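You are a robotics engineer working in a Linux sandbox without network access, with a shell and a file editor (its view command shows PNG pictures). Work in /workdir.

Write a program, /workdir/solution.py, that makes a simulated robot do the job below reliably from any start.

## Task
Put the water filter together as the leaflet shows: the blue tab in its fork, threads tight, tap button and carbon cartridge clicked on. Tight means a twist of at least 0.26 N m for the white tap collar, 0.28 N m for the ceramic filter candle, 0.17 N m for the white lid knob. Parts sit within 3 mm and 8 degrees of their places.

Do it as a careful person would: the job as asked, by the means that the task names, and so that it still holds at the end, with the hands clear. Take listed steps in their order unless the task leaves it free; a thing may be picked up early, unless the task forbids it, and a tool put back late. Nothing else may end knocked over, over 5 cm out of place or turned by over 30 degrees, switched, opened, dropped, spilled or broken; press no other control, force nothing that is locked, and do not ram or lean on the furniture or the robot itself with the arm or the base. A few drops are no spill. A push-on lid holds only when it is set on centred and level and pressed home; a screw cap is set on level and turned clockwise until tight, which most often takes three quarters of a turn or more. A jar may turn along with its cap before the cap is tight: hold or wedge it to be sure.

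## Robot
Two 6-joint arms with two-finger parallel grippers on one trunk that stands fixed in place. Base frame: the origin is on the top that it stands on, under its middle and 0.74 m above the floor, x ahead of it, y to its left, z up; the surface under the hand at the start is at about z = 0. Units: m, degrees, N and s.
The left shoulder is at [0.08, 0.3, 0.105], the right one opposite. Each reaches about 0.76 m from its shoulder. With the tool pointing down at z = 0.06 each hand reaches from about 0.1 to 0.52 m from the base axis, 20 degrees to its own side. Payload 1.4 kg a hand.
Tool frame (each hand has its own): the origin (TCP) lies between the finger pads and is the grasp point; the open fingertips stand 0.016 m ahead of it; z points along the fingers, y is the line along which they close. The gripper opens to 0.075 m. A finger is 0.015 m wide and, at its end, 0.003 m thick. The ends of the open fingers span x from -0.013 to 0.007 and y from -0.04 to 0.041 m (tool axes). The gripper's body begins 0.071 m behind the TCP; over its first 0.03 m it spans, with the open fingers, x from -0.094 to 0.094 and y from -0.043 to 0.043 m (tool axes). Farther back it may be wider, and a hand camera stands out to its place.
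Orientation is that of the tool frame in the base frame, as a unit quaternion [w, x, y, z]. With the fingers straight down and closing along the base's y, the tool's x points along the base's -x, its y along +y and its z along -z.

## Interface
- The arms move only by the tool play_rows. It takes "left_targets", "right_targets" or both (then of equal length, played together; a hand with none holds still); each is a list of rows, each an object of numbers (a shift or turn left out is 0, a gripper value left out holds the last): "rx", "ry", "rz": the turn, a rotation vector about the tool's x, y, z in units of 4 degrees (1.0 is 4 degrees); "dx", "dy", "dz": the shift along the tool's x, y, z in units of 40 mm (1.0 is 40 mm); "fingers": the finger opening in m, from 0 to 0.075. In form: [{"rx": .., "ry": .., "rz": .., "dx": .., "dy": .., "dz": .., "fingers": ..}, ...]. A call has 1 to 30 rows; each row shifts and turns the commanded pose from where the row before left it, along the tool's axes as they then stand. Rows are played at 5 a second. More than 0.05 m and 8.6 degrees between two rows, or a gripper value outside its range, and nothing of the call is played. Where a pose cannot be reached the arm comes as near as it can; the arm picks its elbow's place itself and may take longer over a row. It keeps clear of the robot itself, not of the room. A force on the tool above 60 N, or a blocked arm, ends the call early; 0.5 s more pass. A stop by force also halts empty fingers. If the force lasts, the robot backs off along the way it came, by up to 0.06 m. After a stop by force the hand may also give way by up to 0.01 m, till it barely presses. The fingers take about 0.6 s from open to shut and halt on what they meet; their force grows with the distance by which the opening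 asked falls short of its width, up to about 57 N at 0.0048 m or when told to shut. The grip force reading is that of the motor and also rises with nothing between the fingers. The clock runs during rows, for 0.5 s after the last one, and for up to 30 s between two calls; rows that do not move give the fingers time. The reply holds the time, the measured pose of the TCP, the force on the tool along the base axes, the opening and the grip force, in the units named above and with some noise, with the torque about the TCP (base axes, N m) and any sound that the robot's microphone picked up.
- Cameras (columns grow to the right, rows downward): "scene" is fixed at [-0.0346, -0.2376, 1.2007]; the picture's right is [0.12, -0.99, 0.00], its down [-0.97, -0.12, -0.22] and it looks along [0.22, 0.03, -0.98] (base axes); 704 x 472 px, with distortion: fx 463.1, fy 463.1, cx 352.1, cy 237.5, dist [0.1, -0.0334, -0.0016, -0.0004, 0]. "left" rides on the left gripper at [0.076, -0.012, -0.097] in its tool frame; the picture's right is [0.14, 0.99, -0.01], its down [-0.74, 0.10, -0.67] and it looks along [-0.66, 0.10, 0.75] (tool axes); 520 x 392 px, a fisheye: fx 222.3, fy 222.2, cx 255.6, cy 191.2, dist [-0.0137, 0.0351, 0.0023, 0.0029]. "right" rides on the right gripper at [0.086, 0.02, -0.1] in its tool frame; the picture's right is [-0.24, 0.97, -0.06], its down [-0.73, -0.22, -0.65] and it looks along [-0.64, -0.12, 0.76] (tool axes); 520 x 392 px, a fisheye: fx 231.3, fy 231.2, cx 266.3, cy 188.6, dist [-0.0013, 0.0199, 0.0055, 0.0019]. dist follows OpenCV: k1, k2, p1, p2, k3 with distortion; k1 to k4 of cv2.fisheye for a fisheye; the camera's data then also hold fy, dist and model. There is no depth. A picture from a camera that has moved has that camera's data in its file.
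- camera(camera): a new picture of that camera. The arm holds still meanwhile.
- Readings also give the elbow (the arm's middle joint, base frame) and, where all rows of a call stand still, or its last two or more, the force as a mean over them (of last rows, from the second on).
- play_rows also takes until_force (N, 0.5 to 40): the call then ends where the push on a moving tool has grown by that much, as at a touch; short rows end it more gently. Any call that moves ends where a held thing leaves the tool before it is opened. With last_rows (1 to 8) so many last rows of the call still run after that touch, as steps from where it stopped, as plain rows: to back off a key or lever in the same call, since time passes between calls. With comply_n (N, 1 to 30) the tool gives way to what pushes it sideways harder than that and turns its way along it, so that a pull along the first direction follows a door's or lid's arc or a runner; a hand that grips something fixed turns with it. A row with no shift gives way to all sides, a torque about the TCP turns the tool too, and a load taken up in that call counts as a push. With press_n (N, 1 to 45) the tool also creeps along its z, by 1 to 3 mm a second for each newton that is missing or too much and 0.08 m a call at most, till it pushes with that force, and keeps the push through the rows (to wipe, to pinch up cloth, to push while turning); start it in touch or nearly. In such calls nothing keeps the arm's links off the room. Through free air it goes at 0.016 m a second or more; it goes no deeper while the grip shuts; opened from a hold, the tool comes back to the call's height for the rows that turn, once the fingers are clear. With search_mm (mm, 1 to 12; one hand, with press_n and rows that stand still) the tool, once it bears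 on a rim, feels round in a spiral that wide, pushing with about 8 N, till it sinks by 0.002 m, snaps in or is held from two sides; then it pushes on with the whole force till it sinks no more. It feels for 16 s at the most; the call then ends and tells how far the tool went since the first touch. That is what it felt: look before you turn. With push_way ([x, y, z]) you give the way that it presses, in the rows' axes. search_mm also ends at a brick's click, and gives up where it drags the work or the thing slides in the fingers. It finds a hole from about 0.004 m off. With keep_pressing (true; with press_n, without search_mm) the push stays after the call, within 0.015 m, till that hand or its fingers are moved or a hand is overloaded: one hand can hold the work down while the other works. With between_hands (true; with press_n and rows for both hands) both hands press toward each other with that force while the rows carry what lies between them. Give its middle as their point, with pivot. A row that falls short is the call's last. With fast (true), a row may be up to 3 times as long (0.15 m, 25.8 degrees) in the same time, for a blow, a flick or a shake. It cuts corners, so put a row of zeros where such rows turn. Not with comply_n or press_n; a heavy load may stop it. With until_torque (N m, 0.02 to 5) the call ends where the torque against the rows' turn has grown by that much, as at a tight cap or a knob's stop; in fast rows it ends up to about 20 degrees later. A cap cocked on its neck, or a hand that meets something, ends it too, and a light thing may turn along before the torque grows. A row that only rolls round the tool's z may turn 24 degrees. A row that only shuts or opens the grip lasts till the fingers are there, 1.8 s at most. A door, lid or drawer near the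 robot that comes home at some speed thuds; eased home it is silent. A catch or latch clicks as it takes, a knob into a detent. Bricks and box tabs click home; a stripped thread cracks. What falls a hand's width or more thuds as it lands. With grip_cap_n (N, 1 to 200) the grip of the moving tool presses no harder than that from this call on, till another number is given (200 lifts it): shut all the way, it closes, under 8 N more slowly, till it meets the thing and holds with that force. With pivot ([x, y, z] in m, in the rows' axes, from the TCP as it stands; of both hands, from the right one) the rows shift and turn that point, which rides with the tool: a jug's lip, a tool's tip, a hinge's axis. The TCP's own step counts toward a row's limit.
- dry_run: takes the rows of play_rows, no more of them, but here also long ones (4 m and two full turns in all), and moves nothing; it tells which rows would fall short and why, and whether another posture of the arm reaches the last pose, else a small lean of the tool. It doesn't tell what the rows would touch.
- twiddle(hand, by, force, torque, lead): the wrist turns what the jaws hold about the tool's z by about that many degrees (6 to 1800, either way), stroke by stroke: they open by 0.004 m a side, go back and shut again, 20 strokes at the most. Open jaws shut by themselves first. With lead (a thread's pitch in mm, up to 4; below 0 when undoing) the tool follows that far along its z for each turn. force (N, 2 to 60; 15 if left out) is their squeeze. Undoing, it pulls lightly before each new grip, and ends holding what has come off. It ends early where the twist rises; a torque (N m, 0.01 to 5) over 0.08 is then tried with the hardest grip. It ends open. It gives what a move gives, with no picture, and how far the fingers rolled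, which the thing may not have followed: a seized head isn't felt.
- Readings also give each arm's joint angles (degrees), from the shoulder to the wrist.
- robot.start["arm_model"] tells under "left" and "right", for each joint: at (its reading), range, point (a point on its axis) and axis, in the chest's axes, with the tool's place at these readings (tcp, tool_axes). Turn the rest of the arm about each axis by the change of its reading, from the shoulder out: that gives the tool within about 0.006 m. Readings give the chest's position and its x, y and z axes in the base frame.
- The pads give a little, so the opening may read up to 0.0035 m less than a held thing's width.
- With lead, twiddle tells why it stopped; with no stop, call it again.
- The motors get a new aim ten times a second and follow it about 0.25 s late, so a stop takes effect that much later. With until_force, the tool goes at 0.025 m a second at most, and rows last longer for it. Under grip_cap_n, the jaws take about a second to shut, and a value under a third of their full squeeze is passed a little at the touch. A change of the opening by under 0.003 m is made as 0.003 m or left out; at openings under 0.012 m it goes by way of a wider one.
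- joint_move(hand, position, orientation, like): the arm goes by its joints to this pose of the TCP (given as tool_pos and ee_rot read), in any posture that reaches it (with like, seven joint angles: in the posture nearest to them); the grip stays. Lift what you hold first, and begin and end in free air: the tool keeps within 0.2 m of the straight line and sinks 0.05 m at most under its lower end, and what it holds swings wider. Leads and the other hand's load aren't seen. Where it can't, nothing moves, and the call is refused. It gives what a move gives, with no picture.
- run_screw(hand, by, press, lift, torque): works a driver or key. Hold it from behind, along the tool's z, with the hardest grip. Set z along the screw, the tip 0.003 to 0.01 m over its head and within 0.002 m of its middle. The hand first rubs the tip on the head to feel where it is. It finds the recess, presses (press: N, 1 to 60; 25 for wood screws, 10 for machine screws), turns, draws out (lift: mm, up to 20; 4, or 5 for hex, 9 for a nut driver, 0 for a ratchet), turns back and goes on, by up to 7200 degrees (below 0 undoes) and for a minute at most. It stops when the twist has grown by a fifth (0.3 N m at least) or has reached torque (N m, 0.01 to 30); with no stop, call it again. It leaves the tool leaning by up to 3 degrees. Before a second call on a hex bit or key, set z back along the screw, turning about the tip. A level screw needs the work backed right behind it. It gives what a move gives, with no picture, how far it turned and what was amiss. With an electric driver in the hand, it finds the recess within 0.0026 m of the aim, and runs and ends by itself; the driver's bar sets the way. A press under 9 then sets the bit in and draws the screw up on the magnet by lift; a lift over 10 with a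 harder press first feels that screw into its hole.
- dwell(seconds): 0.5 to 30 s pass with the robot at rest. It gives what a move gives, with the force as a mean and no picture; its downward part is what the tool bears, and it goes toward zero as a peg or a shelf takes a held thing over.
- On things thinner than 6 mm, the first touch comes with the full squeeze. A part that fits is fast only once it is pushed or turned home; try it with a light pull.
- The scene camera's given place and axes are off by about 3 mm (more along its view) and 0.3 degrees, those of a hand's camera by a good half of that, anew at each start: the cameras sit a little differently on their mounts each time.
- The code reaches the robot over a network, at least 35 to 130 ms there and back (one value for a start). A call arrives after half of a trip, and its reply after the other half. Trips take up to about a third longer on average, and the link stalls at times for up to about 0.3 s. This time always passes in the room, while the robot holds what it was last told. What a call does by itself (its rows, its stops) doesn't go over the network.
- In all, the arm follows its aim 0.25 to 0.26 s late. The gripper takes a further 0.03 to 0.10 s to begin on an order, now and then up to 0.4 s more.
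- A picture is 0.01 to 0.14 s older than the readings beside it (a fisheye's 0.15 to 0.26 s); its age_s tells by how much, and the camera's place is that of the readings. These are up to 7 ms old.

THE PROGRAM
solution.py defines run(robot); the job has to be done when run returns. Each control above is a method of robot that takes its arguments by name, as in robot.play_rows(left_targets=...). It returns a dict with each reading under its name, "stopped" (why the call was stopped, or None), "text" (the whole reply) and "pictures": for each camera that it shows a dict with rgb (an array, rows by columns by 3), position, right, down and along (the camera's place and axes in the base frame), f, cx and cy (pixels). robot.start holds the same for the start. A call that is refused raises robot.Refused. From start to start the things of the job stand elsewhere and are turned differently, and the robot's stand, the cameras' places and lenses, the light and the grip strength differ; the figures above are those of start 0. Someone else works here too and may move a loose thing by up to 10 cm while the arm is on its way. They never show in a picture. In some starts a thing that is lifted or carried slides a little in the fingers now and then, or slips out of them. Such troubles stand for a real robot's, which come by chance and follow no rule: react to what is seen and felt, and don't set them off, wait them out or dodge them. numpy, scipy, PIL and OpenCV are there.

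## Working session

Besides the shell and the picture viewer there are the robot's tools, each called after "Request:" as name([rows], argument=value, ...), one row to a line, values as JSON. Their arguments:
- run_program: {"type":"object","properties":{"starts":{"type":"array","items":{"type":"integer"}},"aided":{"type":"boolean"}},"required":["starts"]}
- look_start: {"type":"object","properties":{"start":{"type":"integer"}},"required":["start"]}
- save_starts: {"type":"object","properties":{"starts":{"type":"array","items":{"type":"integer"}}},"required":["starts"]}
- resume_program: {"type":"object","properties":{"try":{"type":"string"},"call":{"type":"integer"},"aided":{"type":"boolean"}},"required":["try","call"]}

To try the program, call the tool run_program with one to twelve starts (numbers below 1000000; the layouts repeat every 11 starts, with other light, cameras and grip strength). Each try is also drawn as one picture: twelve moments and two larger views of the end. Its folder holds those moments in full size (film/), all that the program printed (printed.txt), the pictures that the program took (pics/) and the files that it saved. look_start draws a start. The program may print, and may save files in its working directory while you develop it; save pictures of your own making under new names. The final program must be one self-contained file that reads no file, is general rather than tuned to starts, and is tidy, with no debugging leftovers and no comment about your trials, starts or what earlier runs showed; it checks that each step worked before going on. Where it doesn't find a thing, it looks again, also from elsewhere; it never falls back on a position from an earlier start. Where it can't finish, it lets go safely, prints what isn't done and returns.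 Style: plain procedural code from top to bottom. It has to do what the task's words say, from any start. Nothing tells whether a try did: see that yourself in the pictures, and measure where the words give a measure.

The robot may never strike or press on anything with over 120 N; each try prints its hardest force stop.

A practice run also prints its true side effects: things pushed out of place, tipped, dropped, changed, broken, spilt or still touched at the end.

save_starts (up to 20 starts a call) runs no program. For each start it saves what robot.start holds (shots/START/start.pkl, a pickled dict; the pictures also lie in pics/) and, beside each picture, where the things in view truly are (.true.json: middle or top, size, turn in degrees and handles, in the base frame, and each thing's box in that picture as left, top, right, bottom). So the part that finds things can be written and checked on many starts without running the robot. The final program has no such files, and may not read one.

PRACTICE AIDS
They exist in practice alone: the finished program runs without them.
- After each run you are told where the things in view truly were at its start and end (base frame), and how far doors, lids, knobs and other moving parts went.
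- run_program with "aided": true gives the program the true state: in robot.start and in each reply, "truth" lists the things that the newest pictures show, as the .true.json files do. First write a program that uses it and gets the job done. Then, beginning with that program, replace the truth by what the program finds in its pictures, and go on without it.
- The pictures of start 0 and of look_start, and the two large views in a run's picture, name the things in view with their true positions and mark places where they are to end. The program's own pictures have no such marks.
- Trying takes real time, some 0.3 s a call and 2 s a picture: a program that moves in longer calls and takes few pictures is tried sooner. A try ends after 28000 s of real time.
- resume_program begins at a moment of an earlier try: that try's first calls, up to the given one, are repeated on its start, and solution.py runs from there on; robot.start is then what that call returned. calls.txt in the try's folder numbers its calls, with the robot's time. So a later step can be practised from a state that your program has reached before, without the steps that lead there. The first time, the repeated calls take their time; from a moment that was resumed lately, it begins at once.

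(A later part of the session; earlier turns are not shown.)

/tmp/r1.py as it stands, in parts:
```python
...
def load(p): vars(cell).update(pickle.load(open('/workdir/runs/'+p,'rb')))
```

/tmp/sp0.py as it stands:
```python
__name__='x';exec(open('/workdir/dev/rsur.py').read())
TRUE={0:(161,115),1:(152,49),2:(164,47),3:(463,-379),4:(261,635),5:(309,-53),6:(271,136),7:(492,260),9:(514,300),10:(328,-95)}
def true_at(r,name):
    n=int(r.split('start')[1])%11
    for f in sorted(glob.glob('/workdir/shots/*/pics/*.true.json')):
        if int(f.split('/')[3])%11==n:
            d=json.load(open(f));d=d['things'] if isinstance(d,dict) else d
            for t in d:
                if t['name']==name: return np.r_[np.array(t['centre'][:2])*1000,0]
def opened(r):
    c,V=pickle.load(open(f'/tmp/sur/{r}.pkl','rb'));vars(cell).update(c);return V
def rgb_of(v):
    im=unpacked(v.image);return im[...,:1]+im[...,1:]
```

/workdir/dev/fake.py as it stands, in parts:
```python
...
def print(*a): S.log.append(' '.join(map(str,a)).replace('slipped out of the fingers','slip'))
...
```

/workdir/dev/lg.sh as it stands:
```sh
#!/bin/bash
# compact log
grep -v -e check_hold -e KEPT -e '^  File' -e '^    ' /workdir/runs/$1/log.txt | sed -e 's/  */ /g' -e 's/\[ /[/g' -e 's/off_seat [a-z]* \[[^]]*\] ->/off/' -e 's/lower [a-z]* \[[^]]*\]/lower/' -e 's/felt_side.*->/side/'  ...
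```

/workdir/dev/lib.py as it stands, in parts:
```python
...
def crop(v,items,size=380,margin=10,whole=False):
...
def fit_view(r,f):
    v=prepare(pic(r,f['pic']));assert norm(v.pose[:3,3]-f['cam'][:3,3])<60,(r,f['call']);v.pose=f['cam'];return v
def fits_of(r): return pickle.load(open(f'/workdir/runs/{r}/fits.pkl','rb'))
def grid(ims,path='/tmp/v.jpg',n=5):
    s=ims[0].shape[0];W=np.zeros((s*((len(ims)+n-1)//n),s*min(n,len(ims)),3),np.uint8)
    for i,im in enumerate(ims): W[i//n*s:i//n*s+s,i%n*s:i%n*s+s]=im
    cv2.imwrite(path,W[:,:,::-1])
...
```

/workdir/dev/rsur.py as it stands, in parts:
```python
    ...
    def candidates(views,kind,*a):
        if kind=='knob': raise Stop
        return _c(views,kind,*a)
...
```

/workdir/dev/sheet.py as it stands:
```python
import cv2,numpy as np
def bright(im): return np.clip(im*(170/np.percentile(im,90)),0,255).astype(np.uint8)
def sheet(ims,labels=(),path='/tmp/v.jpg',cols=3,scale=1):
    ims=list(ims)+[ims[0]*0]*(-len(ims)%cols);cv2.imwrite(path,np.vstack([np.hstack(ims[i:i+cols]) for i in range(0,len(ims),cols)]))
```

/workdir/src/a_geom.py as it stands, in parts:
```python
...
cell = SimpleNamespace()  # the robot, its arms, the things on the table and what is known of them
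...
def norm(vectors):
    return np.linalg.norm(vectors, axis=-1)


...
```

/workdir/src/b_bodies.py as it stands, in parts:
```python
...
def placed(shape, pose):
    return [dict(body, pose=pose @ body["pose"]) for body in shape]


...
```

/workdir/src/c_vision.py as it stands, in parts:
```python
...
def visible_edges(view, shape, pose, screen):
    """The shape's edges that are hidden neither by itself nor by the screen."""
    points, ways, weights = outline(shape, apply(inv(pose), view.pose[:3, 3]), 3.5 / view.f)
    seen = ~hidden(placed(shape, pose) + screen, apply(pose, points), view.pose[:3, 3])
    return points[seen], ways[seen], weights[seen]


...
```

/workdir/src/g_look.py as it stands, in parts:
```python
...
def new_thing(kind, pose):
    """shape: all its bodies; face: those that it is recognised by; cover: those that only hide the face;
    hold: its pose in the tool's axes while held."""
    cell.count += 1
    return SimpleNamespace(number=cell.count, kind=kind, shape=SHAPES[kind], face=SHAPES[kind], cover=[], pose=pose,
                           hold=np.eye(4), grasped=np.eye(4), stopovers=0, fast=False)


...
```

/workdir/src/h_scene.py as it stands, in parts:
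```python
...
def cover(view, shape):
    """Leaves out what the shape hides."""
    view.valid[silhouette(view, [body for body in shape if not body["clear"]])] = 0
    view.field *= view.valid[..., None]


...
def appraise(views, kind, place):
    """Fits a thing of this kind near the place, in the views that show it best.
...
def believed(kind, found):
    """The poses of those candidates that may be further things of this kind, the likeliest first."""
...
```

```bash
cd /workdir; cat src/j_hands.py; sed -n 10,45p src/d_shapes.py; cat /tmp/r1.py /tmp/r2.py; cat dev/tr.sh dev/st.sh
```

```text
# ---------------------------------------------------------------- picking up and setting down

STIFFNESS = np.radians([350, 350, 350, 15, 15, 12]) * 1000  # of the joints, in N mm a degree


def push_way(arm, way=-UP):
    """This direction of the room in the axes of the arm's rows."""
    here, there = links(arm, joints_for(arm, np.array([shift(*way * step) @ true_tool(arm) for step in (0, 10)])))[3]
    step = (inv(here) @ there)[:3, 3]
    return (step / norm(step)).tolist()


def press(arm, force, rows):
    """Goes down till the hand pushes with this light force. Gives how far it sank."""
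    before = true_tool(arm)[2, 3]
    play(arm, [row()] * rows, press_n=force, push_way=push_way(arm))
    return before - true_tool(arm)[2, 3]


def strain(arm, joints, point, force):
    """By how much the soft joints give at these readings, when the hand pushes on the point with this force."""
    held = apply(inv(true_tool(arm, joints)), point)
    return np.degrees(force @ slopes_of(lambda q: apply(true_tool(arm, q), held), joints)) / STIFFNESS


def bear(arm, point, force, turns, way=-UP, **options):
    """Pushes squarely on the point while the hand swings round it through these turns; the push stays on.
    The joints are sent on by as much as they give. Tells whether a torque ended the swing."""
    joints = joints_for(arm, shift(*point) @ spin("z", np.array(turns, float)) @ shift(*-point) @ true_tool(arm))
    strained = np.clip([q + strain(arm, q, point, force * way / norm(way)) for q in joints], LOW, HIGH)
    stopped = play(arm, rows_through(arm, strained), press_n=force - 2.5, push_way=push_way(arm, way), **options)
    arm.strain = 0.0 if stopped else strained[-1] - joints[-1]
    return stopped


def lower(arm, goal, force=4):
    """Lets the hand down gently to the goal's height, or till it rests. Gives how far above the goal it ends."""
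    for _ in range(6):
        left = true_tool(arm)[2, 3] - goal[2, 3]
        rows = int(np.clip(left / 2 + 3, 4, 30))
        sunk = press(arm, force, rows)
        if left - sunk < 0.5 or sunk < 0.2 * rows:
            break
    return true_tool(arm)[2, 3] - goal[2, 3]


def grip(arm, kind, slanting=False):
    spec = PARTS[kind]
    least, most = spec.width * cell.size + np.array([-19 if spec.flat else -7, 22 if slanting else 4])
    set_fingers(arm, 0, 4, grip_cap_n=spec.squeeze)
    if spec.flat and arm.opening > most:  # the fingertips stick on the table
        play(arm, [row(np.array(push_way(arm, UP)) * 0.4)] * 2 + [row()] * 8)
    if not least < arm.opening < most:
        raise Trouble(f"the fingers missed the {kind}: they stand {arm.opening:.0f} mm apart")


def go_above(thing, plan):
    """Takes the hand above its grasp, by eye. Tells whether the plan still holds there."""
    arm, planned = plan.arm, thing.pose

    def above(height):
        return shift(z=height) @ grasp_of(thing.kind, thing.pose, plan.pick, plan.tilt, plan.way)

    park(other(arm))
    travel(arm, above(HOVER), open_width(thing.kind, plan.way))
    watch(thing, 8)
    for count in range(4):
        view, cell.last_seen = snap(arm), place_of(thing.kind, thing.pose)
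        found = locate(view, thing)
        rival = not count and thing.kind in LEANS and examine(view, thing, place_of(thing.kind, thing.pose), 5 if found else 15)
        if rival and rival.score > max(GOOD - 0.05, found.score + 0.08 if found else 0):  # it rests another way
            thing.pose = rival.pose
            return False
        if not found or within_filter(thing.kind, thing.pose):
            cell.things.remove(thing)
            cell.mistaken.append(thing)
            raise Lost(f"the {thing.kind} is not where it was seen")
        off = offset_of(inv(planned) @ thing.pose)
        margin = joint_margin(joints_for(arm, np.array([above(0), above(HOVER)]))).min()
        if norm(off[:3]) > (16 if plan.merit > 20 else 6) or norm(off[3:]) > 8 or margin < 0:
            return False
        if norm(true_tool(arm)[:2, 3] - above(0)[:2, 3]) < 4:
            break
        move(arm, above(HOVER * 0.8))
    return not barred(arm, joints_for(arm, line(true_tool(arm), above(0), 15.0)))


def take(thing, plan):
    """Goes down on the thing from above it, grips it and lifts it. For a flat thing, the fingers feel for the table."""
    arm, spec = plan.arm, PARTS[thing.kind]
    aim = grasp = grasp_of(thing.kind, thing.pose, plan.pick, plan.tilt, plan.way)
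    if spec.flat and thing is not cell.loose:
        move(arm, shift(z=4) @ grasp, 8.0)
        aim = shift(z=lower(arm, shift(z=-6) @ grasp, 3) - 6) @ grasp
        if norm((true_tool(arm) - aim)[:3, 3]) > 1.2:
            hop(arm, aim)
    else:
        move(arm, grasp, 8.0)
        settle(arm, grasp @ shift(z=2 * spec.flat), 0.8)
    off = offset_of(inv(true_tool(arm)) @ aim)
    thing.hold = nudge(off * (1, 0, 1, 0, 1, 0)) @ inv(grasp) @ thing.pose @ spin("z", plan.pick)
    thing.grasped = thing.hold = thing.hold @ spin("z", -plan.pick * (thing.kind == "deck"))
    grip(arm, thing.kind, plan.way % 180)
    arm.load = thing
    rise(arm, HOVER)
    if not holds(arm):
        if spec.aside:  # it may still hang by its very edge
            lower(arm, shift(z=8) @ grasp, 3)
        raise Lost(f"the {thing.kind} did not come along")


def holds(arm):
    """Whether the hand still has its load. A thin wall is not felt between the fingers, so it has to show."""
    spec = arm.load and PARTS[arm.load.kind]
    if spec and not (check_hold(snap(arm)) if spec.aside else arm.opening > 0.3 * spec.width):
        lose(arm.load)
    return bool(arm.load)


def let_go(arm):
    squashed = arm.load and PARTS[arm.load.kind].flat
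    set_fingers(arm, (PARTS[arm.load.kind].width * cell.size if squashed else arm.opening) + 13, 3)
    arm.load = None
    rise(arm, HOVER)


def set_down(arm, pose, turn):
    """Sets the load down on the table at this pose, with the hand at this turn round it."""
    thing = arm.load
    for _ in range(2):
        goal = pose @ spin("z", turn * (thing.kind != "deck")) @ inv(thing.hold)
        travel(arm, shift(z=25) @ goal)
        before = thing.hold
        check_hold(snap(arm))
        if norm(offset_of(inv(before) @ thing.hold)) < 4:
            break
    if lower(arm, shift(z=-16) @ goal) < 1:
        cell.bare &= norm((MAP - pose[:3, 3])[..., :2]) > 80
        raise Trouble(f"there is no table under the {thing.kind}")
    thing.pose, thing.stopovers = pose, thing.stopovers + 1
    let_go(arm)
    view = snap(arm)
    if lies(pose) and (found := examine(view, thing, place_of(thing.kind, pose), 10)) and found.score > LEAST:
        thing.pose = found.pose
    watch(thing, 3)
    locate(view, thing)


def drag(thing):
    """Drags a part out of a corner, if the fingertips get there."""
    cell.last_seen, cell.mistaken = place_of(thing.kind, thing.pose), cell.mistaken + [thing]
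    if not (plan := best_drag(thing)):
        return
    arm, hand, way = plan
    park(other(arm))
    travel(arm, shift(*place_of(thing.kind, thing.pose) + 20 * UP) @ hand, 0)
    watch(thing, 5)
    if locate(snap(arm), thing):
        start = shift(*place_of(thing.kind, thing.pose)) @ hand
        settle(arm, shift(z=12) @ start, 1)
        lower(arm, shift(z=-6) @ start, 2)
        path = joints_for(arm, line(true_tool(arm), shift(*way) @ true_tool(arm), 3.0))
        play(arm, rows_through(arm, path), press_n=2, push_way=push_way(arm))
        rise(arm, HOVER)


def fetch(kind, goal):
    """Picks up a part of this kind so that it can be put at the goal, by way of a stopover if need be."""
    for _ in range(12):
        if not any(thing.kind == kind for thing in cell.things):
            raise Lost(f"no {kind} is to be seen")
        thing, plan, stopover = next_carry(kind, goal)
        if not plan:
            drag(thing)
            raise Lost(f"the {lose(thing)} lay where no hand could grip it")
        if stopover is None and not plan.arm.calibrated:
            calibrate(plan.arm)
        if go_above(thing, plan):
            take(thing, plan)
            if stopover is None:
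                return plan
            set_down(plan.arm, stopover, plan.put)
    raise Trouble(f"the {kind} cannot be picked up")
    "base": [lathe([(0, 44.5, 0), (28.1, 44.5, 0.5), (28.1, 51.1, 1), (32.4, 51.1, 0.5), (32.4, 44.5, 1), (84.5, 44.5, 0),
                    (88.5, 0, 1), (0, 0, 0)]),
             lathe([(82, 119.6, 0), (83.8, 119.6, 0), (83.8, 44.5, 0), (82, 44.5, 0)], clear=True),
             box((-9, 9), (-111, -83), (44, 62), 0), box((83.4, 103), (-16.4, 16.4), (102.3, 117.1)),
             box((89.6, 103), (11.8, 16.4), (117.1, 127)), box((89.6, 103), (-16.4, -11.8), (117.1, 127))] + TAP,
    "spindle": [lathe([(0, 60.2, 0), (3.6, 60.2, 1), (4.8, 58.6, 0.5), (4.8, 38, 0.5), (9.3, 38, 1), (9.3, 35.5, 0.5),
                       (4.8, 35.5, 0), (4.8, 1, 1), (0, 0, 0)])],
    "seal": [lathe([(10.8, 4.6, 1), (14.9, 4.6, 1), (14.9, 0, 1), (10.8, 0, 1)])],
    "collar": [lathe([(5.2, 20.3, 1), (15.8, 20.3, 1), (15.8, 0, 1), (10.8, 0, 0), (10.8, 16, 0), (5.2, 16, 0)])],
    "button": [lathe([(0, 18, 0), (7, 17, 0), (13.4, 14.6, 1), (13.4, 0, 1), (5, 0, 1), (5, 9, 0), (0, 9, 0)])],
    "mineral": [lathe([(0, 39.3, 0), (11, 39.3, 0), (12.4, 38, 1), (12.4, 30.6, 0.5), (27.3, 30.6, 1), (27.3, 26.2, 1),
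                       (27.3, 4.9, 1), (27.3, 0, 1), (0, 0, 0)])],
    "carbon": [lathe([(0, 29.2, 0), (25.4, 29.2, 0.3), (27.1, 8.7, 1), (27.1, 0, 1), (0, 0, 0)])],
    "deck": [lathe([(0, 44.1, 0), (8.5, 44.1, 1), (8.5, 19.8, 1), (77.8, 19.8, 0), (79.9, 17.7, 0.7), (79.9, 12.6, 0.3),
                    (87, 12.4, 0.3), (87, 7.2, 1), (80, 7.2, 0), (80, 0, 0), (0, 0, 0)]),
             box((86, 110.8), (-10.3, 10.3), (8.2, 11.8))] + [post(x, y, 5, 38.1, 19.8) for x, y in STUDS],
    "washer": [lathe([(5.9, 4.5, 1), (16.8, 4.5, 1), (16.8, 0, 1), (5.9, 0, 1)])],
    "candle": [lathe([(0, 92.8, 0), (12.7, 92.8, 0), (14.2, 91.3, 1), (14.2, 78.2, 1), (18.8, 71.6, 0), (18.8, 15.7, 1),
                      (18.9, 0, 1), (5.3, 0, 1), (5.3, 14, 0), (0, 14, 0)])],
    "sleeve": [lathe([(20.2, 69, 1), (22.9, 69, 1), (22.9, 62.3, 1), (22.9, 6, 1), (22.9, 0, 1), (20.2, 0, 0)])],
    "tank": [lathe([(81.7, 116, 0), (83.8, 116, 0), (83.8, 0, 0), (81.7, 0, 0)], clear=True)],
    "lid": [lathe([(0, 46.8, 0), (2, 46.8, 1), (3, 45.8, 0), (3, 35.3, 1), (11.4, 35.3, 1), (11.4, 20.5, 1),
                   (87, 12.2, 1), (87, 7, 1), (80, 7, 0), (80, 0, 0), (0, 0, 0)])],
    "knob": [lathe([(0, 28.7, 0), (12.8, 28.7, 0.3), (17, 25.4, 1), (17, 17.5, 0.5), (14.3, 15.3, 0.5), (11.5, 15.3, 0),
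                    (11.5, 0, 1), (3.3, 0, 1), (3.3, 12, 0), (0, 12, 0)])],
}
# The angles by which a loose part may lean when at rest; the first is the usual one.
LEANS = {"spindle": (0, 82.6), "candle": (90, 0), "sleeve": (0, 90), "knob": (0, 73, 90, 180),
         "collar": (0, 90, 180), "button": (0, 90, 180), "mineral": (0, 90), "carbon": (0, 90), "seal": (0, 90), "washer": (0, 90)}
FINGER_RIDGE = np.array([(-45.5, 1.7, -31.2), (-4.9, -0.5, 13.2), (6.5, 0.0, 15.4), (7.0, 2.2, 14.8),
                         (7.0, 7.15, -12.4), (7.0, 21.2, -46.0)])


def resting(kind, place, turn, angle):
    """The pose of a part that rests on the place, turned and leaning by these angles."""
    body = SHAPES[kind][0]
__name__='x';exec(open('/workdir/dev/plan2.py').read())
np.set_printoptions(precision=1,suppress=True,linewidth=200)
def load(p): vars(cell).update(pickle.load(open('/workdir/runs/'+p,'rb')))
exec(open('/tmp/r1.py').read())
def offline_snap(r,n,opening=None):
    f=glob.glob(f'/workdir/runs/{r}/pics/{n:03d}_*.png')[0];d=json.load(open(f[:-3]+'json'));d['rgb']=np.array(Image.open(f))[...,:3]
    arm=cell.arms['right' in f];view=prepare(d);view.arm,view.joints=arm,joints_of(arm,view.pose@inv(arm.bracket));arm.joints=view.joints
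    other(arm).joints=joints_of(other(arm),parked(other(arm)))
    if opening is not None: arm.opening=opening
    return take_up(view)
_fit=fit;IMS=[]
def fit(view,shape,pose,spread,screen):
    f=_fit(view,shape,pose,spread,screen);e=visible_edges(view,shape,f.pose,screen)
    im=crop(view,[(f.pose,e)],300) if len(e[0]) else np.zeros((300,300,3),np.uint8);cv2.putText(im,f'{f.score:.2f} v{norm(f.values):.1f} n{len(e[0])}',(2,14),0,0.5,(255,255,0),1);IMS.append(im);return f
#!/bin/bash
# troubles only
for r in "$@"; do echo "## $r"; grep -E '^[a-z]+: |FAILED|END|^real|Error|left the tool' /workdir/runs/$r/log.txt | sed -e 's/  */ /g' | cut -c1-130; done
#!/bin/bash
# compact log of one step: run step width
/workdir/dev/lg.sh $1 ${3:-150} | awk -v s="=== STEP $2 " 'index($0,"=== STEP"){p=index($0,s)} p'
```

```bash
cd /workdir; grep -n "def fits_of" -A25 dev/*.py | head -70; for r in runs/075_start* runs/074_start*; do echo "## $r"; dev/st.sh $(basename $r) 1 140 | grep -m6 -i "fit spindle\|spindle" | tail -n +2; done 2>&1 | head -120
```

```text
dev/lib.py:22:def fits_of(r): return pickle.load(open(f'/workdir/runs/{r}/fits.pkl','rb'))
dev/lib.py-23-def grid(ims,path='/tmp/v.jpg',n=5):
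dev/lib.py-24-    s=ims[0].shape[0];W=np.zeros((s*((len(ims)+n-1)//n),s*min(n,len(ims)),3),np.uint8)
dev/lib.py-25-    for i,im in enumerate(ims): W[i//n*s:i//n*s+s,i%n*s:i%n*s+s]=im
dev/lib.py-26-    cv2.imwrite(path,W[:,:,::-1])
dev/lib.py-27-RUNS=[p.split('/')[-2] for p in sorted(glob.glob('/workdir/runs/07*/fits.pkl'))]
## runs/075_start60
[168|267] next_carry spindle [268.6 256.2 41.7] -> (spindle[309. -52. -5.] plan(left w0 t16 -60>80 sFalse m34) None)
[183|284] examine view spindle[310. -54. -5.] [310.1 -54.1 -4.7] 5 -> fit(0.40 v0.0 l0)
[186|286] go_above spindle[310. -54. -5.] plan(left w0 t16 -60>80 sFalse m34) -> True
[191|294] grip left spindle 0 -> None F[0.1 0.1 0.5] T[-0.02, 0.02, 0.03] o7.8 z50.8
[208|320] seat_check left spindle [0. -124.1 53.2] -> [0.3 -0.1 0.1 0.1 -0.3 -0. ]
## runs/075_start61
[163|239] next_carry spindle [246.4 -28.4 51.4] -> (spindle[271. 136. -0.] plan(left w0 t20 -40>20 sFalse m35) None)
[183|262] examine view spindle[270. 137. -0.] [270.4 137.1 -0.1] 5 -> fit(0.46 v0.0 l0)
[184|262] go_above spindle[270. 137. -0.] plan(left w0 t20 -40>20 sFalse m35) -> True
[189|271] grip left spindle 0 -> None F[0.1 -0.1 0.2] T[0.01, -0.01, -0.03] o8.7 z58.6
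[204|291] seat_check left spindle [0. -124.1 53.2] -> [-0. 0.2 1. 0.1 0. 0. ]
## runs/075_start62
[165|248] next_carry spindle [280.2 245.6 51.4] -> (spindle[273. -435. -0.] plan(right w0 t44 40>-180 sFalse m17) None)
[185|274] examine view spindle[273. -435. -0.] [273.4 -435. -0.1] 15 -> fit(0.23 v0.9 l83)
spindle: the spindle is not where it was seen
[270|371] next_carry spindle [279.9 245.9 51.4] -> (spindle[258. -301. -0.] plan(right w0 t44 50>-180 sFalse m29) None)
[275|386] examine view spindle[258. -301. -0.] [258.1 -300.7 -0.1] 15 -> fit(0.17 v2.6 l83)
## runs/075_start64
[222|326] next_carry spindle [217.6 246.4 46.3] -> (spindle[564. 361. -5.] None None)
[222|326] best_drag spindle[564. 361. -5.] -> None
[222|326] drag spindle[564. 361. -5.] -> None [(([514., 300., 21.]), 0, -86.0, [-0.008, 0.051])]
spindle: the spindle lay where no hand could grip it
[231|340] survey -> view missing ['spindle']
## runs/075_start65
[273|405] next_carry spindle [242.2 228.1 48.3] -> (spindle[327. -96. -2.] plan(left w0 t20 -60>60 sFalse m35) None)
[276|410] examine view spindle[327. -95. -2.] [326.6 -94.6 -1.7] 5 -> fit(0.47 v0.0 l0)
[277|410] go_above spindle[327. -95. -2.] plan(left w0 t20 -60>60 sFalse m35) -> True
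[281|419] grip left spindle 0 -> None F[-0.5 0.6 -0.3] T[-0.01, 0.0, 0.02] o8.1 z57.4
[294|438] seat_check left spindle [0. -124.1 53.2] -> [0.1 -0.1 0.8 0.6 -0.1 0. ]
## runs/075_start66
[290|458] next_carry spindle [286.9 -196.2 54. ] -> (spindle[160. 115. 1.] plan(right w0 t20 70>110 sFalse m35) None)
[293|464] examine view spindle[160. 116. 1.] [160.4 115.8 0.8] 5 -> fit(0.55 v0.1 l0)
[294|464] go_above spindle[160. 116. 1.] plan(right w0 t20 70>110 sFalse m35) -> True
[299|472] grip right spindle 0 -> None F[-0.2 -0.3 0. ] T[0.02, -0.02, 0.01] o8.5 z63.2
[315|495] seat_check right spindle [0. -124.1 53.2] -> [-0.2 -0. 0.6 0.2 -0.3 -0. ]
## runs/075_start67
[162|244] next_carry spindle [276.2 -75.7 46.5] -> (spindle[152. 48. -7.] plan(right w0 t20 80>140 sFalse m35) None)
[165|249] examine view spindle[152. 47. -7.] [151.6 47.1 -6.6] 5 -> fit(0.67 v0.0 l0)
[166|249] go_above spindle[152. 47. -7.] plan(right w0 t20 80>140 sFalse m35) -> True
[170|256] grip right spindle 0 -> None F[-0.3 -0.2 0. ] T[0.0, 0.01, 0.0] o8.7 z53.8
[184|275] seat_check right spindle [0. -124.1 53.2] -> [0. -0.1 1.1 -0.2 0. 0. ]
## runs/075_start68
[163|236] next_carry spindle [276.3 76.9 46.1] -> (spindle[166. 50. -1.] plan(left w0 t16 -70>50 sFalse m34) None)
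[183|260] examine view spindle[163. 51. -1.] [163.5 50.6 -1.3] 5 -> fit(0.60 v0.2 l0)
[184|260] go_above spindle[163. 51. -1.] plan(left w0 t16 -70>50 sFalse m34) -> True
[187|267] grip left spindle 0 -> None F[-0.1 -0.1 0.2] T[0.01, -0.02, -0.01] o7.7 z54.7
[211|310] seat_check left spindle [0. -124.1 53.2] -> [-0.4 0.2 0.7 1. 0.2 0. ]
## runs/075_start69
[188|299] next_carry spindle [320.9 -67.5 50.5] -> (spindle[464. -380. -0.] plan(right w0 t20 -10>120 sFalse m35) None)
[191|304] examine view spindle[464. -380. -0.] [463.9 -379.9 -0.2] 5 -> fit(0.73 v0.0 l0)
[192|304] go_above spindle[464. -380. -0.] plan(right w0 t20 -10>120 sFalse m35) -> True
[195|312] grip right spindle 0 -> None F[-0.3 -0. -0.1] T[0.01, -0.01, 0.03] o8.2 z57.7
[211|335] seat_check right spindle [0. -124.1 53.2] -> [0.1 -0. 0.6 0.2 0.6 0. ]
## runs/075_start70
[161|245] next_carry spindle [251.8 139.9 47.9] -> (spindle[261. 636. -3.] plan(left w0 t20 60>50 sFalse m35) None)
[164|252] examine view spindle[263. 637. -3.] [262.8 636.6 -2.8] 5 -> fit(0.71 v0.0 l0)
[165|252] go_above spindle[263. 637. -3.] plan(left w0 t20 60>50 sFalse m35) -> True
[169|259] grip left spindle 0 -> None F[-0.2 -0.2 -0.1] T[0.01, 0.0, -0.02] o8.4 z55.9
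[185|284] seat_check left spindle [0. -124.1 53.2] -> [0.2 -0.3 0.8 0.4 -1. 0. ]
## runs/074_start39
[196|307] next_carry spindle [244.7 -32.7 49.7] -> (spindle[272. 137. -2.] plan(left w0 t20 -40>20 sFalse m34) None)
[216|332] examine view spindle[269. 134. -2.] [269.1 134.2 -1.7] 5 -> fit(0.66 v0.0 l0)
[217|332] go_above spindle[269. 134. -2.] plan(left w0 t20 -40>20 sFalse m34) -> True
[219|338] grip left spindle 0 -> None F[-0.1 0.3 -0.1] T[-0.02, 0.02, 0.0] o8.3 z57.3
[232|355] seat_check left spindle [0. -124.1 53.2] -> [-0.1 0.3 0.5 0.1 -0.2 -0. ]
## runs/074_start40
## runs/074_start42
[288|457] next_carry spindle [217.7 245.6 45.5] -> (spindle[513. 299. -6.] plan(left w0 t44 50>110 sFalse m26) None)
[291|462] examine view spindle[513. 299. -6.] [512.6 299.2 -5.5] 5 -> fit(0.48 v0.1 l0)
[292|462] go_above spindle[513. 299. -6.] plan(left w0 t44 50>110 sFalse m26) -> True
[297|471] grip left spindle 0 -> None F[-0.1 -0.1 -0.1] T[0.02, 0.0, -0.02] o8.4 z50.5
[315|501] seat_check left spindle [0. -124.1 53.2] -> [-0. 0.1 0.4 -0.6 0.4 -0. ]
## runs/074_start44
[161|236] next_carry spindle [345.1 -175.6 54. ] -> (spindle[161. 114. 1.] plan(right w0 t20 70>100 sFalse m35) None)
[164|241] examine view spindle[161. 114. 1.] [160.8 114.1 1.1] 5 -> fit(0.59 v0.0 l0)
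[165|241] go_above spindle[161. 114. 1.] plan(right w0 t20 70>100 sFalse m35) -> True
[168|247] grip right spindle 0 -> None F[0.1 0.1 0.1] T[0.0, -0.02, 0.02] o8.7 z61.2
[184|269] seat_check right spindle [0. -124.1 53.2] -> [0.1 -0.1 1.7 0.5 0.2 0. ]
## runs/074_start45
[160|239] next_carry spindle [274.3 -76.9 46.7] -> (spindle[149. 47. -6.] plan(right w0 t20 80>140 sFalse m35) None)
[163|244] examine view spindle[149. 47. -6.] [148.6 47. -6.3] 5 -> fit(0.51 v0.1 l0)
[164|244] go_above spindle[149. 47. -6.] plan(right w0 t20 80>140 sFalse m35) -> True
[169|252] grip right spindle 0 -> None F[0. -0.3 0.2] T[0.01, 0.01, 0.02] o8.8 z54.3
[186|274] seat_check right spindle [0. -124.1 53.2] -> [0. -0.1 1.2 0.1 0.1 0. ]
## runs/074_start46
[170|251] next_carry spindle [275.7 77.4 46.2] -> (spindle[164. 49. -2.] plan(left w0 t20 -70>50 sFalse m34) None)
[173|255] examine view spindle[165. 50. -2.] [165.2 50.1 -1.5] 5 -> fit(0.59 v0.1 l0)
[174|255] go_above spindle[165. 50. -2.] plan(left w0 t20 -70>50 sFalse m34) -> True
[178|263] grip left spindle 0 -> None F[0. 0.2 0.5] T[0.0, -0.02, 0.01] o7.8 z53.9
[190|279] seat_check left spindle [0. -124.1 53.2] -> [-0.1 0.1 0.4 0. 0.5 -0. ]
## runs/074_start49
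[217|328] next_carry spindle [268.5 257.4 42. ] -> (spindle[309. -53. -5.] plan(left w0 t16 -60>90 sFalse m34) None)
[232|343] examine view spindle[311. -54. -5.] [310.7 -54.2 -4.7] 5 -> fit(0.56 v0.1 l0)
[233|343] go_above spindle[311. -54. -5.] plan(left w0 t16 -60>90 sFalse m34) -> True
[238|351] grip left spindle 0 -> None F[0. 0.1 0.4] T[0.0, 0.01, 0.01] o7.6 z51.8
[256|378] seat_check left spindle [0. -124.1 53.2] -> [-0.1 -0. 1. -0. 0.2 0. ]
## runs/074_start52
[157|231] next_carry spindle [276.6 55.7 43.3] -> (spindle[311. 200. -4.] plan(left w0 t16 -20>60 sFalse m34) None)
[177|254] examine view spindle[309. 199. -4.] [309.4 199.5 -4.2] 5 -> fit(0.57 v0.1 l0)
[180|256] go_above spindle[309. 199. -4.] plan(left w0 t16 -20>60 sFalse m34) -> True
[185|263] grip left spindle 0 -> None F[0.7 -0.2 0.2] T[0.04, 0.0, 0.0] o8.0 z51.6
[211|308] seat_check left spindle [0. -124.1 53.2] -> [0. -0.1 0.4 0.2 0.2 0. ]
```

```bash
cd /workdir; cat dev/lib.py | head -22; cat > /tmp/q1.py <<'E'
exec(open('/tmp/r1.py').read())
F=fits_of('075_start64');print(type(F),len(F));print({k:(type(v),getattr(v,'shape',None)) for k,v in F[0].items()} if isinstance(F[0],dict) else F[0])
E
python3 /tmp/q1.py
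```

```text
import sys,glob,pickle,json,time,os
for f in sorted(glob.glob('/workdir/src/[a-y]_*.py')): exec(compile(open(f).read(),f,'exec'))
np.set_printoptions(precision=2,suppress=True,linewidth=170)
sys.path.insert(0,'/workdir/dev')
from sheet import sheet,bright
def crop(v,items,size=380,margin=10,whole=False):
    px=[project(v,P,e[0],e[1])[0] for P,e in items];al=np.concatenate(px);al=al[sample(v.valid,al[None])[0]>0] if len(al) else al
    if len(al)<3 or whole: al=np.array([[0,0],v.valid.shape[::-1]])
    c=(al.max(0)+al.min(0))/2;r=(al.max(0)-al.min(0)).max()/2+margin;z=size/2/r
    M=np.array([[-z,0,z*c[0]+size/2],[0,-z,z*c[1]+size/2]]) if v.model=='fisheye' else np.array([[z,0,-z*c[0]+size/2],[0,z,-z*c[1]+size/2]])
    im=cv2.warpAffine(np.clip(v.rgb*190,0,255).astype(np.uint8),M,(size,size),flags=cv2.INTER_CUBIC)
    for p,col in zip(px,[(255,0,0),(0,255,0),(255,255,0),(0,255,255)]*9):
        for u in p@M[:,:2].T+M[:,2]: cv2.circle(im,tuple(np.round(u*8).astype(int).tolist()),8,col,-1,cv2.LINE_AA,3)
    return im
from PIL import Image
_PICS={}
def pic(r,i):
    if r not in _PICS: _PICS[r]=sorted(glob.glob(f'/workdir/runs/{r}/pics/*.png'),key=lambda p:int(p.split('/')[-1].split('_')[0]))
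    f=_PICS[r][i+2];d=json.load(open(f[:-3]+'json'));d['rgb']=np.array(Image.open(f))[...,:3];return d
def fit_view(r,f):
    v=prepare(pic(r,f['pic']));assert norm(v.pose[:3,3]-f['cam'][:3,3])<60,(r,f['call']);v.pose=f['cam'];return v
def fits_of(r): return pickle.load(open(f'/workdir/runs/{r}/fits.pkl','rb'))
<class 'list'> 3085
{'call': (<class 'int'>, None), 'pic': (<class 'int'>, None), 'cam': (<class 'numpy.ndarray'>, (4, 4)), 'shape': (<class 'list'>, None), 'pose': (<class 'numpy.ndarray'>, (4, 4)), 'spread': (<class 'numpy.ndarray'>, (6, 6)), 'screen': (<class 'list'>, None), 'found': (<class 'types.SimpleNamespace'>, None), 'who': (<class 'str'>, None), 'truth': (<class 'list'>, None)}
```

```bash
cd /workdir; cat > /tmp/q1.py <<'E'
exec(open('/tmp/r1.py').read())
ims=[];keep=[]
for r in ['075_start64','075_start62','075_start60','075_start61','075_start65','074_start42','074_start45','075_start69']:
    F=[f for f in fits_of(r) if abs(f['shape'][0]['high'][0]-9.3)<0.1 and f['who'].startswith('locate')] if 0 else [f for f in fits_of(r) if abs(f['shape'][0]['high'][0]-9.3)<0.1]
    print(r,{w:sum(f['who']==w for f in F) for w in set(f['who'] for f in F)})
    seen=set()
    for f in F:
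        if f['who'] in ('locate','go_above') and f['pic'] not in seen:
            seen.add(f['pic']);v=fit_view(r,f);e=visible_edges(v,f['shape'],f['found'].pose,f['screen'])
            if not len(e[0]): continue
            a=crop(v,[(f['found'].pose,(e[0][::6],e[1][::6]))],250,25);cv2.putText(a,f"{r[-2:]} {f['found'].score:.2f} n{v.noise*1000:.1f}",(2,14),0,0.5,(255,255,0),1);ims.append(a)
grid(ims,n=6)
E
python3 /tmp/q1.py
```

```text
075_start64 {'examine': 1900, 'locate': 2}
075_start62 {'examine': 513, 'locate': 8}
075_start60 {'examine': 19, 'seat_fit': 4, 'check_hold': 4, 'locate': 4}
075_start61 {'examine': 19, 'seat_fit': 4, 'check_hold': 5, 'locate': 1}
075_start65 {'examine': 19, 'seat_fit': 4, 'check_hold': 3, 'locate': 1}
074_start42 {'examine': 19, 'seat_fit': 4, 'check_hold': 5, 'locate': 1}
074_start45 {'examine': 19, 'seat_fit': 4, 'check_hold': 4, 'locate': 1}
075_start69 {'examine': 19, 'seat_fit': 4, 'check_hold': 4, 'locate': 1}
```

View /tmp/v.jpg

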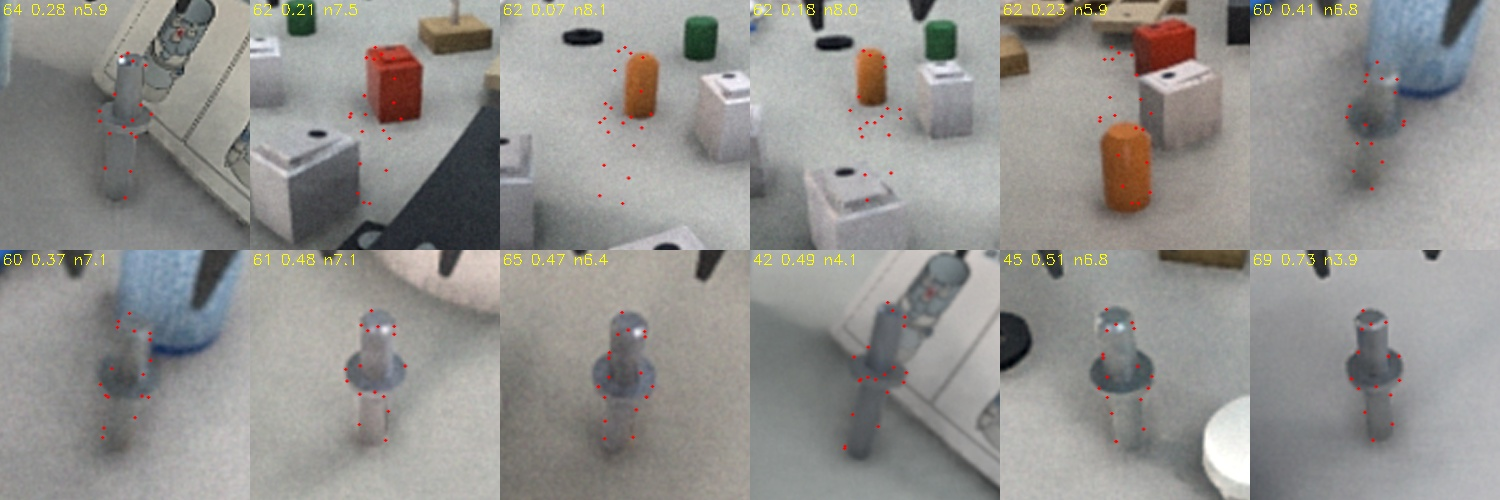

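```bash
cd /workdir; pkill -f rsur.py; sleep 1; ls /tmp/sur; cat > /tmp/q2.py <<'E'
exec(open('/tmp/sp0.py').read())
for r in sys.argv[1:]:
    t=time.time();V=opened(r);T=true_at(r,'tap spindle')
    for kind in ('knob','mineral','carbon'):
        tn={'knob':'lid knob','mineral':'mineral','carbon':'carbon'}
        C=candidates(V,kind)
        print(r,kind,' '.join(f"({p[0,3]:.0f},{p[1,3]:.0f}) {s:.2f}/{c:.2f}" for s,c,p in C))
        for pose in believed(kind,C):
            cell.things.append(thing:=new_thing(kind,pose));print('   took',pose[:2,3])
            for view in V: cover(view,placed(thing.shape,thing.pose))
    pickle.dump((vars(cell),V),open(f'/tmp/sur2/{r}.pkl','wb'))
    C=candidates(V,'spindle')
    print(r,'spindle',T[:2],' '.join(f"{'*' if norm(p[:2,3]-T[:2])<9 else ''}({p[0,3]:.0f},{p[1,3]:.0f}) {s:.2f}/{c:.2f}" for s,c,p in C),'| true %.2f/%.2f'%appraise(V,'spindle',T)[:2],f'{time.time()-t:.0f}s',flush=True)
E
mkdir -p /tmp/sur2; df -h /tmp | tail -1; L=$(ls /tmp/sur | sed 's/.pkl//'); A=$(echo $L | cut -d' ' -f1-7); B=$(echo $L | cut -d' ' -f8-); (python3 /tmp/q2.py $A > /tmp/s1.txt 2>&1 &  python3 /tmp/q2.py $B > /tmp/s2.txt 2>&1; wait); grep spindle /tmp/s1.txt /tmp/s2.txt -h; grep -h -A3 Trace /tmp/s?.txt
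```

```text
072_start37.pkl
074_start39.pkl
074_start42.pkl
074_start44.pkl
074_start45.pkl
074_start46.pkl
074_start49.pkl
074_start52.pkl
075_start60.pkl
075_start61.pkl
075_start62.pkl
075_start64.pkl
075_start65.pkl
075_start66.pkl
075_start67.pkl
075_start68.pkl
075_start69.pkl
075_start70.pkl
/dev/vda        252G   27G   55G  33% /
072_start37 spindle [261. 635.] *(262,637) 0.47/0.89 (290,-319) 0.17/0.68 (638,62) 0.16/0.81 (331,-457) 0.15/0.69 (370,-408) 0.20/0.61 (611,263) 0.08/0.80 (607,89) 0.11/0.75 | true 0.47/0.89 17s
074_start39 spindle [271. 136.] *(272,137) 0.44/0.91 (612,-101) 0.11/0.78 (226,-455) 0.21/0.66 (336,-519) 0.24/0.63 (303,-597) 0.36/0.61 (213,-578) 0.26/0.65 (791,554) -0.01/0.75 | true 0.44/0.91 17s
074_start42 spindle [514. 300.] (580,114) 0.17/0.82 (567,360) 0.16/0.83 (580,204) 0.15/0.69 *(513,299) 0.33/0.70 (580,141) 0.15/0.82 (311,-280) 0.18/0.71 (192,-333) 0.17/0.71 | true 0.33/0.70 18s
074_start44 spindle [161. 115.] *(161,114) 0.48/0.85 (622,-280) 0.14/0.70 (607,-14) 0.19/0.75 (364,-721) 0.18/0.65 (311,-675) 0.13/0.60 (256,-798) 0.19/0.59 (363,-777) 0.15/0.61 | true 0.48/0.85 19s
074_start45 spindle [152.  49.] *(149,47) 0.45/0.89 (635,-199) 0.16/0.80 (310,-641) 0.22/0.65 (256,-709) 0.18/0.66 (328,-696) 0.20/0.70 (627,-742) 0.09/0.70 (255,-590) 0.14/0.62 | true 0.45/0.89 19s
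074_start46 spindle [164.  47.] *(164,49) 0.40/0.90 (312,-546) 0.30/0.74 (346,-423) 0.20/0.74 (233,-523) 0.19/0.75 (230,-430) 0.20/0.70 (798,616) -0.02/0.77 (800,565) -0.03/0.78 | true 0.40/0.90 21s
074_start49 spindle [309. -53.] *(309,-53) 0.47/0.82 (258,-319) 0.28/0.55 (637,62) 0.11/0.72 (410,-719) 0.07/0.75 (201,-275) 0.29/0.56 (360,-698) 0.08/0.66 (359,-597) 0.31/0.37 | true 0.46/0.82 21s
074_start52 spindle [309. 198.] *(311,200) 0.36/0.91 (606,-149) 0.12/0.80 (289,-523) 0.26/0.66 (194,-489) 0.25/0.65 (246,-480) 0.24/0.69 (198,-569) 0.20/0.65 (632,100) 0.10/0.84 | true 0.37/0.91 18s
075_start60 spindle [309. -53.] *(309,-52) 0.40/0.88 (625,67) 0.13/0.75 (259,-317) 0.22/0.63 (358,-594) 0.34/0.35 (203,-273) 0.23/0.67 (310,-403) 0.29/0.57 (361,-649) 0.13/0.64 | true 0.40/0.88 18s
075_start61 spindle [271. 136.] *(271,136) 0.44/0.87 (609,-99) 0.16/0.67 (224,-458) 0.27/0.59 (332,-517) 0.29/0.60 (791,552) 0.01/0.78 (625,-76) 0.18/0.72 (213,-579) 0.28/0.55 | true 0.44/0.87 19s
075_start62 spindle [492. 260.] (259,-302) 0.18/0.75 (379,-659) 0.12/0.73 (374,-710) 0.10/0.79 (644,48) 0.13/0.81 (235,-374) 0.18/0.75 (460,-547) 0.11/0.50 (275,-435) 0.23/0.73 | true 0.25/0.68 19s
075_start64 spindle [514. 300.] (308,-345) 0.17/0.71 (564,361) 0.18/0.84 (577,201) 0.14/0.69 (576,115) 0.18/0.80 (427,-556) 0.19/0.46 (315,-284) 0.20/0.70 (434,-666) 0.09/0.67 | true 0.24/0.77 21s
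075_start65 spindle [328. -95.] *(327,-96) 0.38/0.81 (605,145) 0.16/0.76 (376,-338) 0.19/0.74 (212,-361) 0.15/0.75 (329,-231) 0.19/0.73 (473,-579) 0.05/0.73 (270,-262) 0.17/0.78 | true 0.38/0.81 22s
075_start66 spindle [161. 115.] *(160,115) 0.53/0.87 (632,-276) 0.17/0.77 (615,-14) 0.17/0.77 (352,-721) 0.23/0.61 (371,-774) 0.12/0.61 (626,-185) 0.09/0.61 (252,-794) 0.15/0.61 | true 0.53/0.87 22s
075_start67 spindle [152.  49.] *(152,48) 0.53/0.88 (261,-710) 0.24/0.72 (623,-203) 0.15/0.75 (626,41) 0.17/0.80 (309,-684) 0.10/0.73 (315,-643) 0.24/0.68 (256,-592) 0.23/0.66 | true 0.53/0.88 20s
075_start68 spindle [164.  47.] *(165,49) 0.39/0.85 (228,-515) 0.19/0.69 (314,-546) 0.20/0.65 (346,-421) 0.11/0.73 (633,227) 0.16/0.70 (232,-426) 0.21/0.68 (644,67) 0.08/0.52 | true 0.39/0.85 19s
075_start69 spindle [ 463. -379.] *(464,-380) 0.48/0.92 (384,375) 0.23/0.75 (592,-147) 0.16/0.80 (383,348) 0.17/0.73 (633,95) 0.23/0.82 (609,-61) 0.15/0.65 (794,309) -0.03/0.81 | true 0.48/0.92 20s
075_start70 spindle [261. 635.] *(261,636) 0.47/0.90 (635,61) 0.16/0.73 | true 0.47/0.90 17s
```

```bash
cd /workdir; cat > /tmp/q3.py <<'E'
exec(open('/tmp/sp0.py').read())
import re
names={}
d=json.load(open(sorted(glob.glob('/workdir/shots/*/pics/*.true.json'))[0]));d=d['things'] if isinstance(d,dict) else d
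f=[f for f in glob.glob('/workdir/shots/*/pics/*scene*.true.json')][0];d=json.load(open(f));d=d['things'] if isinstance(d,dict) else d
print([t['name'] for t in d])
N={k:[t['name'] for t in d if k in t['name']][0] for k in ('knob','mineral','carbon')}
for l in open('/tmp/s1.txt').read().split('\n')+open('/tmp/s2.txt').read().split('\n'):
    w=l.split()
    if len(w)>2 and w[1] in N:
        T=true_at(w[0],N[w[1]]);C=[tuple(map(float,m)) for m in re.findall(r'\((-?\d+),(-?\d+)\) (-?[\d.]+)/([\d.]+)',l)]
        tr=[c for c in C if T is not None and norm(np.array(c[:2])-T[:2])<12];fa=sorted([c for c in C if c not in tr],key=lambda c:-c[2]*c[3])
        if not tr or (fa and fa[0][2]*fa[0][3]>0.6*tr[0][2]*tr[0][3]): print(w[0],w[1],T,tr,fa[:1])
E
python3 /tmp/q3.py
```

```text
['filter base', 'red tap seal', 'tap spindle', 'mineral stone cartridge', 'candle deck', 'black rubber washer', 'blue mesh sleeve', 'blue mesh sleeve', 'black rubber washer', 'blue mesh sleeve', 'clear upper tank', 'blue filter lid', 'white tap collar', 'blue tap button', 'black carbon cartridge', 'ceramic filter candle']Traceback (most recent call last):
  File "/tmp/q3.py", line 7, in <module>
    N={k:[t['name'] for t in d if k in t['name']][0] for k in ('knob','mineral','carbon')}
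         ~~~~~~~~~~~~~~~~~~~~~~~~~~~~~~~~~~~~~~~~^^^
IndexError: list index out of range
```

```bash
cd /workdir; dev/tr.sh 075_start6{0,1,5,6,7,8,9} 075_start70; dev/st.sh 075_start69 4 200 | head -20
```

```text
## 075_start60
[1089|2026] END failed []
real 4559 MB 345 cpu 419 {'play_rows': [378, 1151, 1133], 'dry_run': [99, 70, 0], 'camera': [231, 146, 0], 'play_rows+press': [194
## 075_start61
[344|540] >> stopped in row 3 (left hand): the held thing left the tool; the commanded pose is now the measured one
mineral: the mineral slipped out of the fingers
[1096|1987] END failed []
real 4468 MB 347 cpu 397 {'play_rows': [389, 1068, 1150], 'dry_run': [123, 77, 0], 'camera': [228, 134, 0], 'play_rows+press': [16
## 075_start65
seal: the seal is not where it was seen
[559|883] >> stopped in row 3 (left hand): the held thing left the tool; the commanded pose is now the measured one
washer: the washer slipped out of the fingers
[1210|2172] END failed []
real 4714 MB 357 cpu 425 {'play_rows': [422, 1149, 1267], 'dry_run': [145, 91, 0], 'camera': [258, 163, 0], 'play_rows+press': [20
## 075_start66
seal: the seal did not sit well
seal: the seal did not sit well
[1143|2047] END failed []
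real 4829 MB 342 cpu 363 {'play_rows': [379, 1038, 1066], 'dry_run': [115, 68, 0], 'camera': [243, 148, 0], 'play_rows+press': [16
## 075_start67
[1002|1798] END failed []
real 4196 MB 350 cpu 366 {'play_rows': [352, 988, 1020], 'dry_run': [105, 66, 0], 'camera': [217, 132, 0], 'play_rows+press': [159
## 075_start68
[1143|2032] END failed []
real 4292 MB 345 cpu 401 {'play_rows': [374, 970, 1086], 'dry_run': [115, 68, 0], 'camera': [252, 145, 0], 'play_rows+press': [160
## 075_start69
mineral: the mineral is not where it was seen
carbon: the carbon is not where it was seen
[1269|2254] END failed []
real 4744 MB 368 cpu 417 {'play_rows': [447, 1214, 1391], 'dry_run': [168, 96, 0], 'camera': [279, 177, 0], 'play_rows+press': [20
## 075_start70
[419|660] >> stopped in row 3 (left hand): the held thing left the tool; the commanded pose is now the measured one
deck: the deck slipped out of the fingers
[560|850] >> stopped in row 3 (left hand): the held thing left the tool; the commanded pose is now the measured one
washer: the washer slipped out of the fingers
[1141|2035] END failed []
real 4389 MB 361 cpu 382 {'play_rows': [405, 1070, 1215], 'dry_run': [145, 78, 0], 'camera': [248, 148, 0], 'play_rows+press': [16
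[381|626] === STEP 4 ('mineral', 0)
[381|626] next_carry mineral [436.2 -38.1 44.2] -> (mineral[149. 200. -0.] plan(right w0 t20 60>120 sFalse m24) None)
[386|638] examine view mineral[149. 200. -0.] [148.9 200.4 -0.1] 15 -> fit(0.20 v3.2 l90)
mineral: the mineral is not where it was seen
[472|745] survey -> view missing []
[472|745] next_carry mineral [436.2 -38.1 44.2] -> (mineral[125. 114. -0.] plan(right w0 t16 80>110 sFalse m34) None)
[478|764] examine view mineral[124. 113. -0.] [124.2 113.2 -0.1] 5 -> fit(0.73 v0.1 l0)
[479|764] go_above mineral[124. 113. -0.] plan(right w0 t16 80>110 sFalse m34) -> True
[484|774] grip right mineral 0 -> None F[-0.2 0.6 0.7] T[-0.05, -0.02, 0.02] o51.1 z32.4
[488|780] off [2. 1.2 24.4 0.4 -1. -0.5]
[490|782] off [-1.9 -0.9 12.1 -0.4 0.8 -0.4]
[492|785] off [0.1 0.5 12.3 0.1 -0. 0. ]
[494|790] lower -> -1.5 F[1.3 1.3 3.8] T[-0.18, 0.03, -0.04] o51.1 z74.8
[494|790] IN by readings [0.2 -0.2 -1.6 0.1 -0.5 0. ]
[497|793] seat_check right mineral [0. 0. 46.5] -> [0.1 0.1 -0.2 0.6 0.5 -0. ]
[497|793] base est [435.7 -37.1 0. ] -74.7 size 0.953 true [414. -50. 60.] tilt 0 yaw -75.0 [-0.001, 0.122] [(([436., -37., 62.]), 0, 158.0, [0.043, 0.081])]
```

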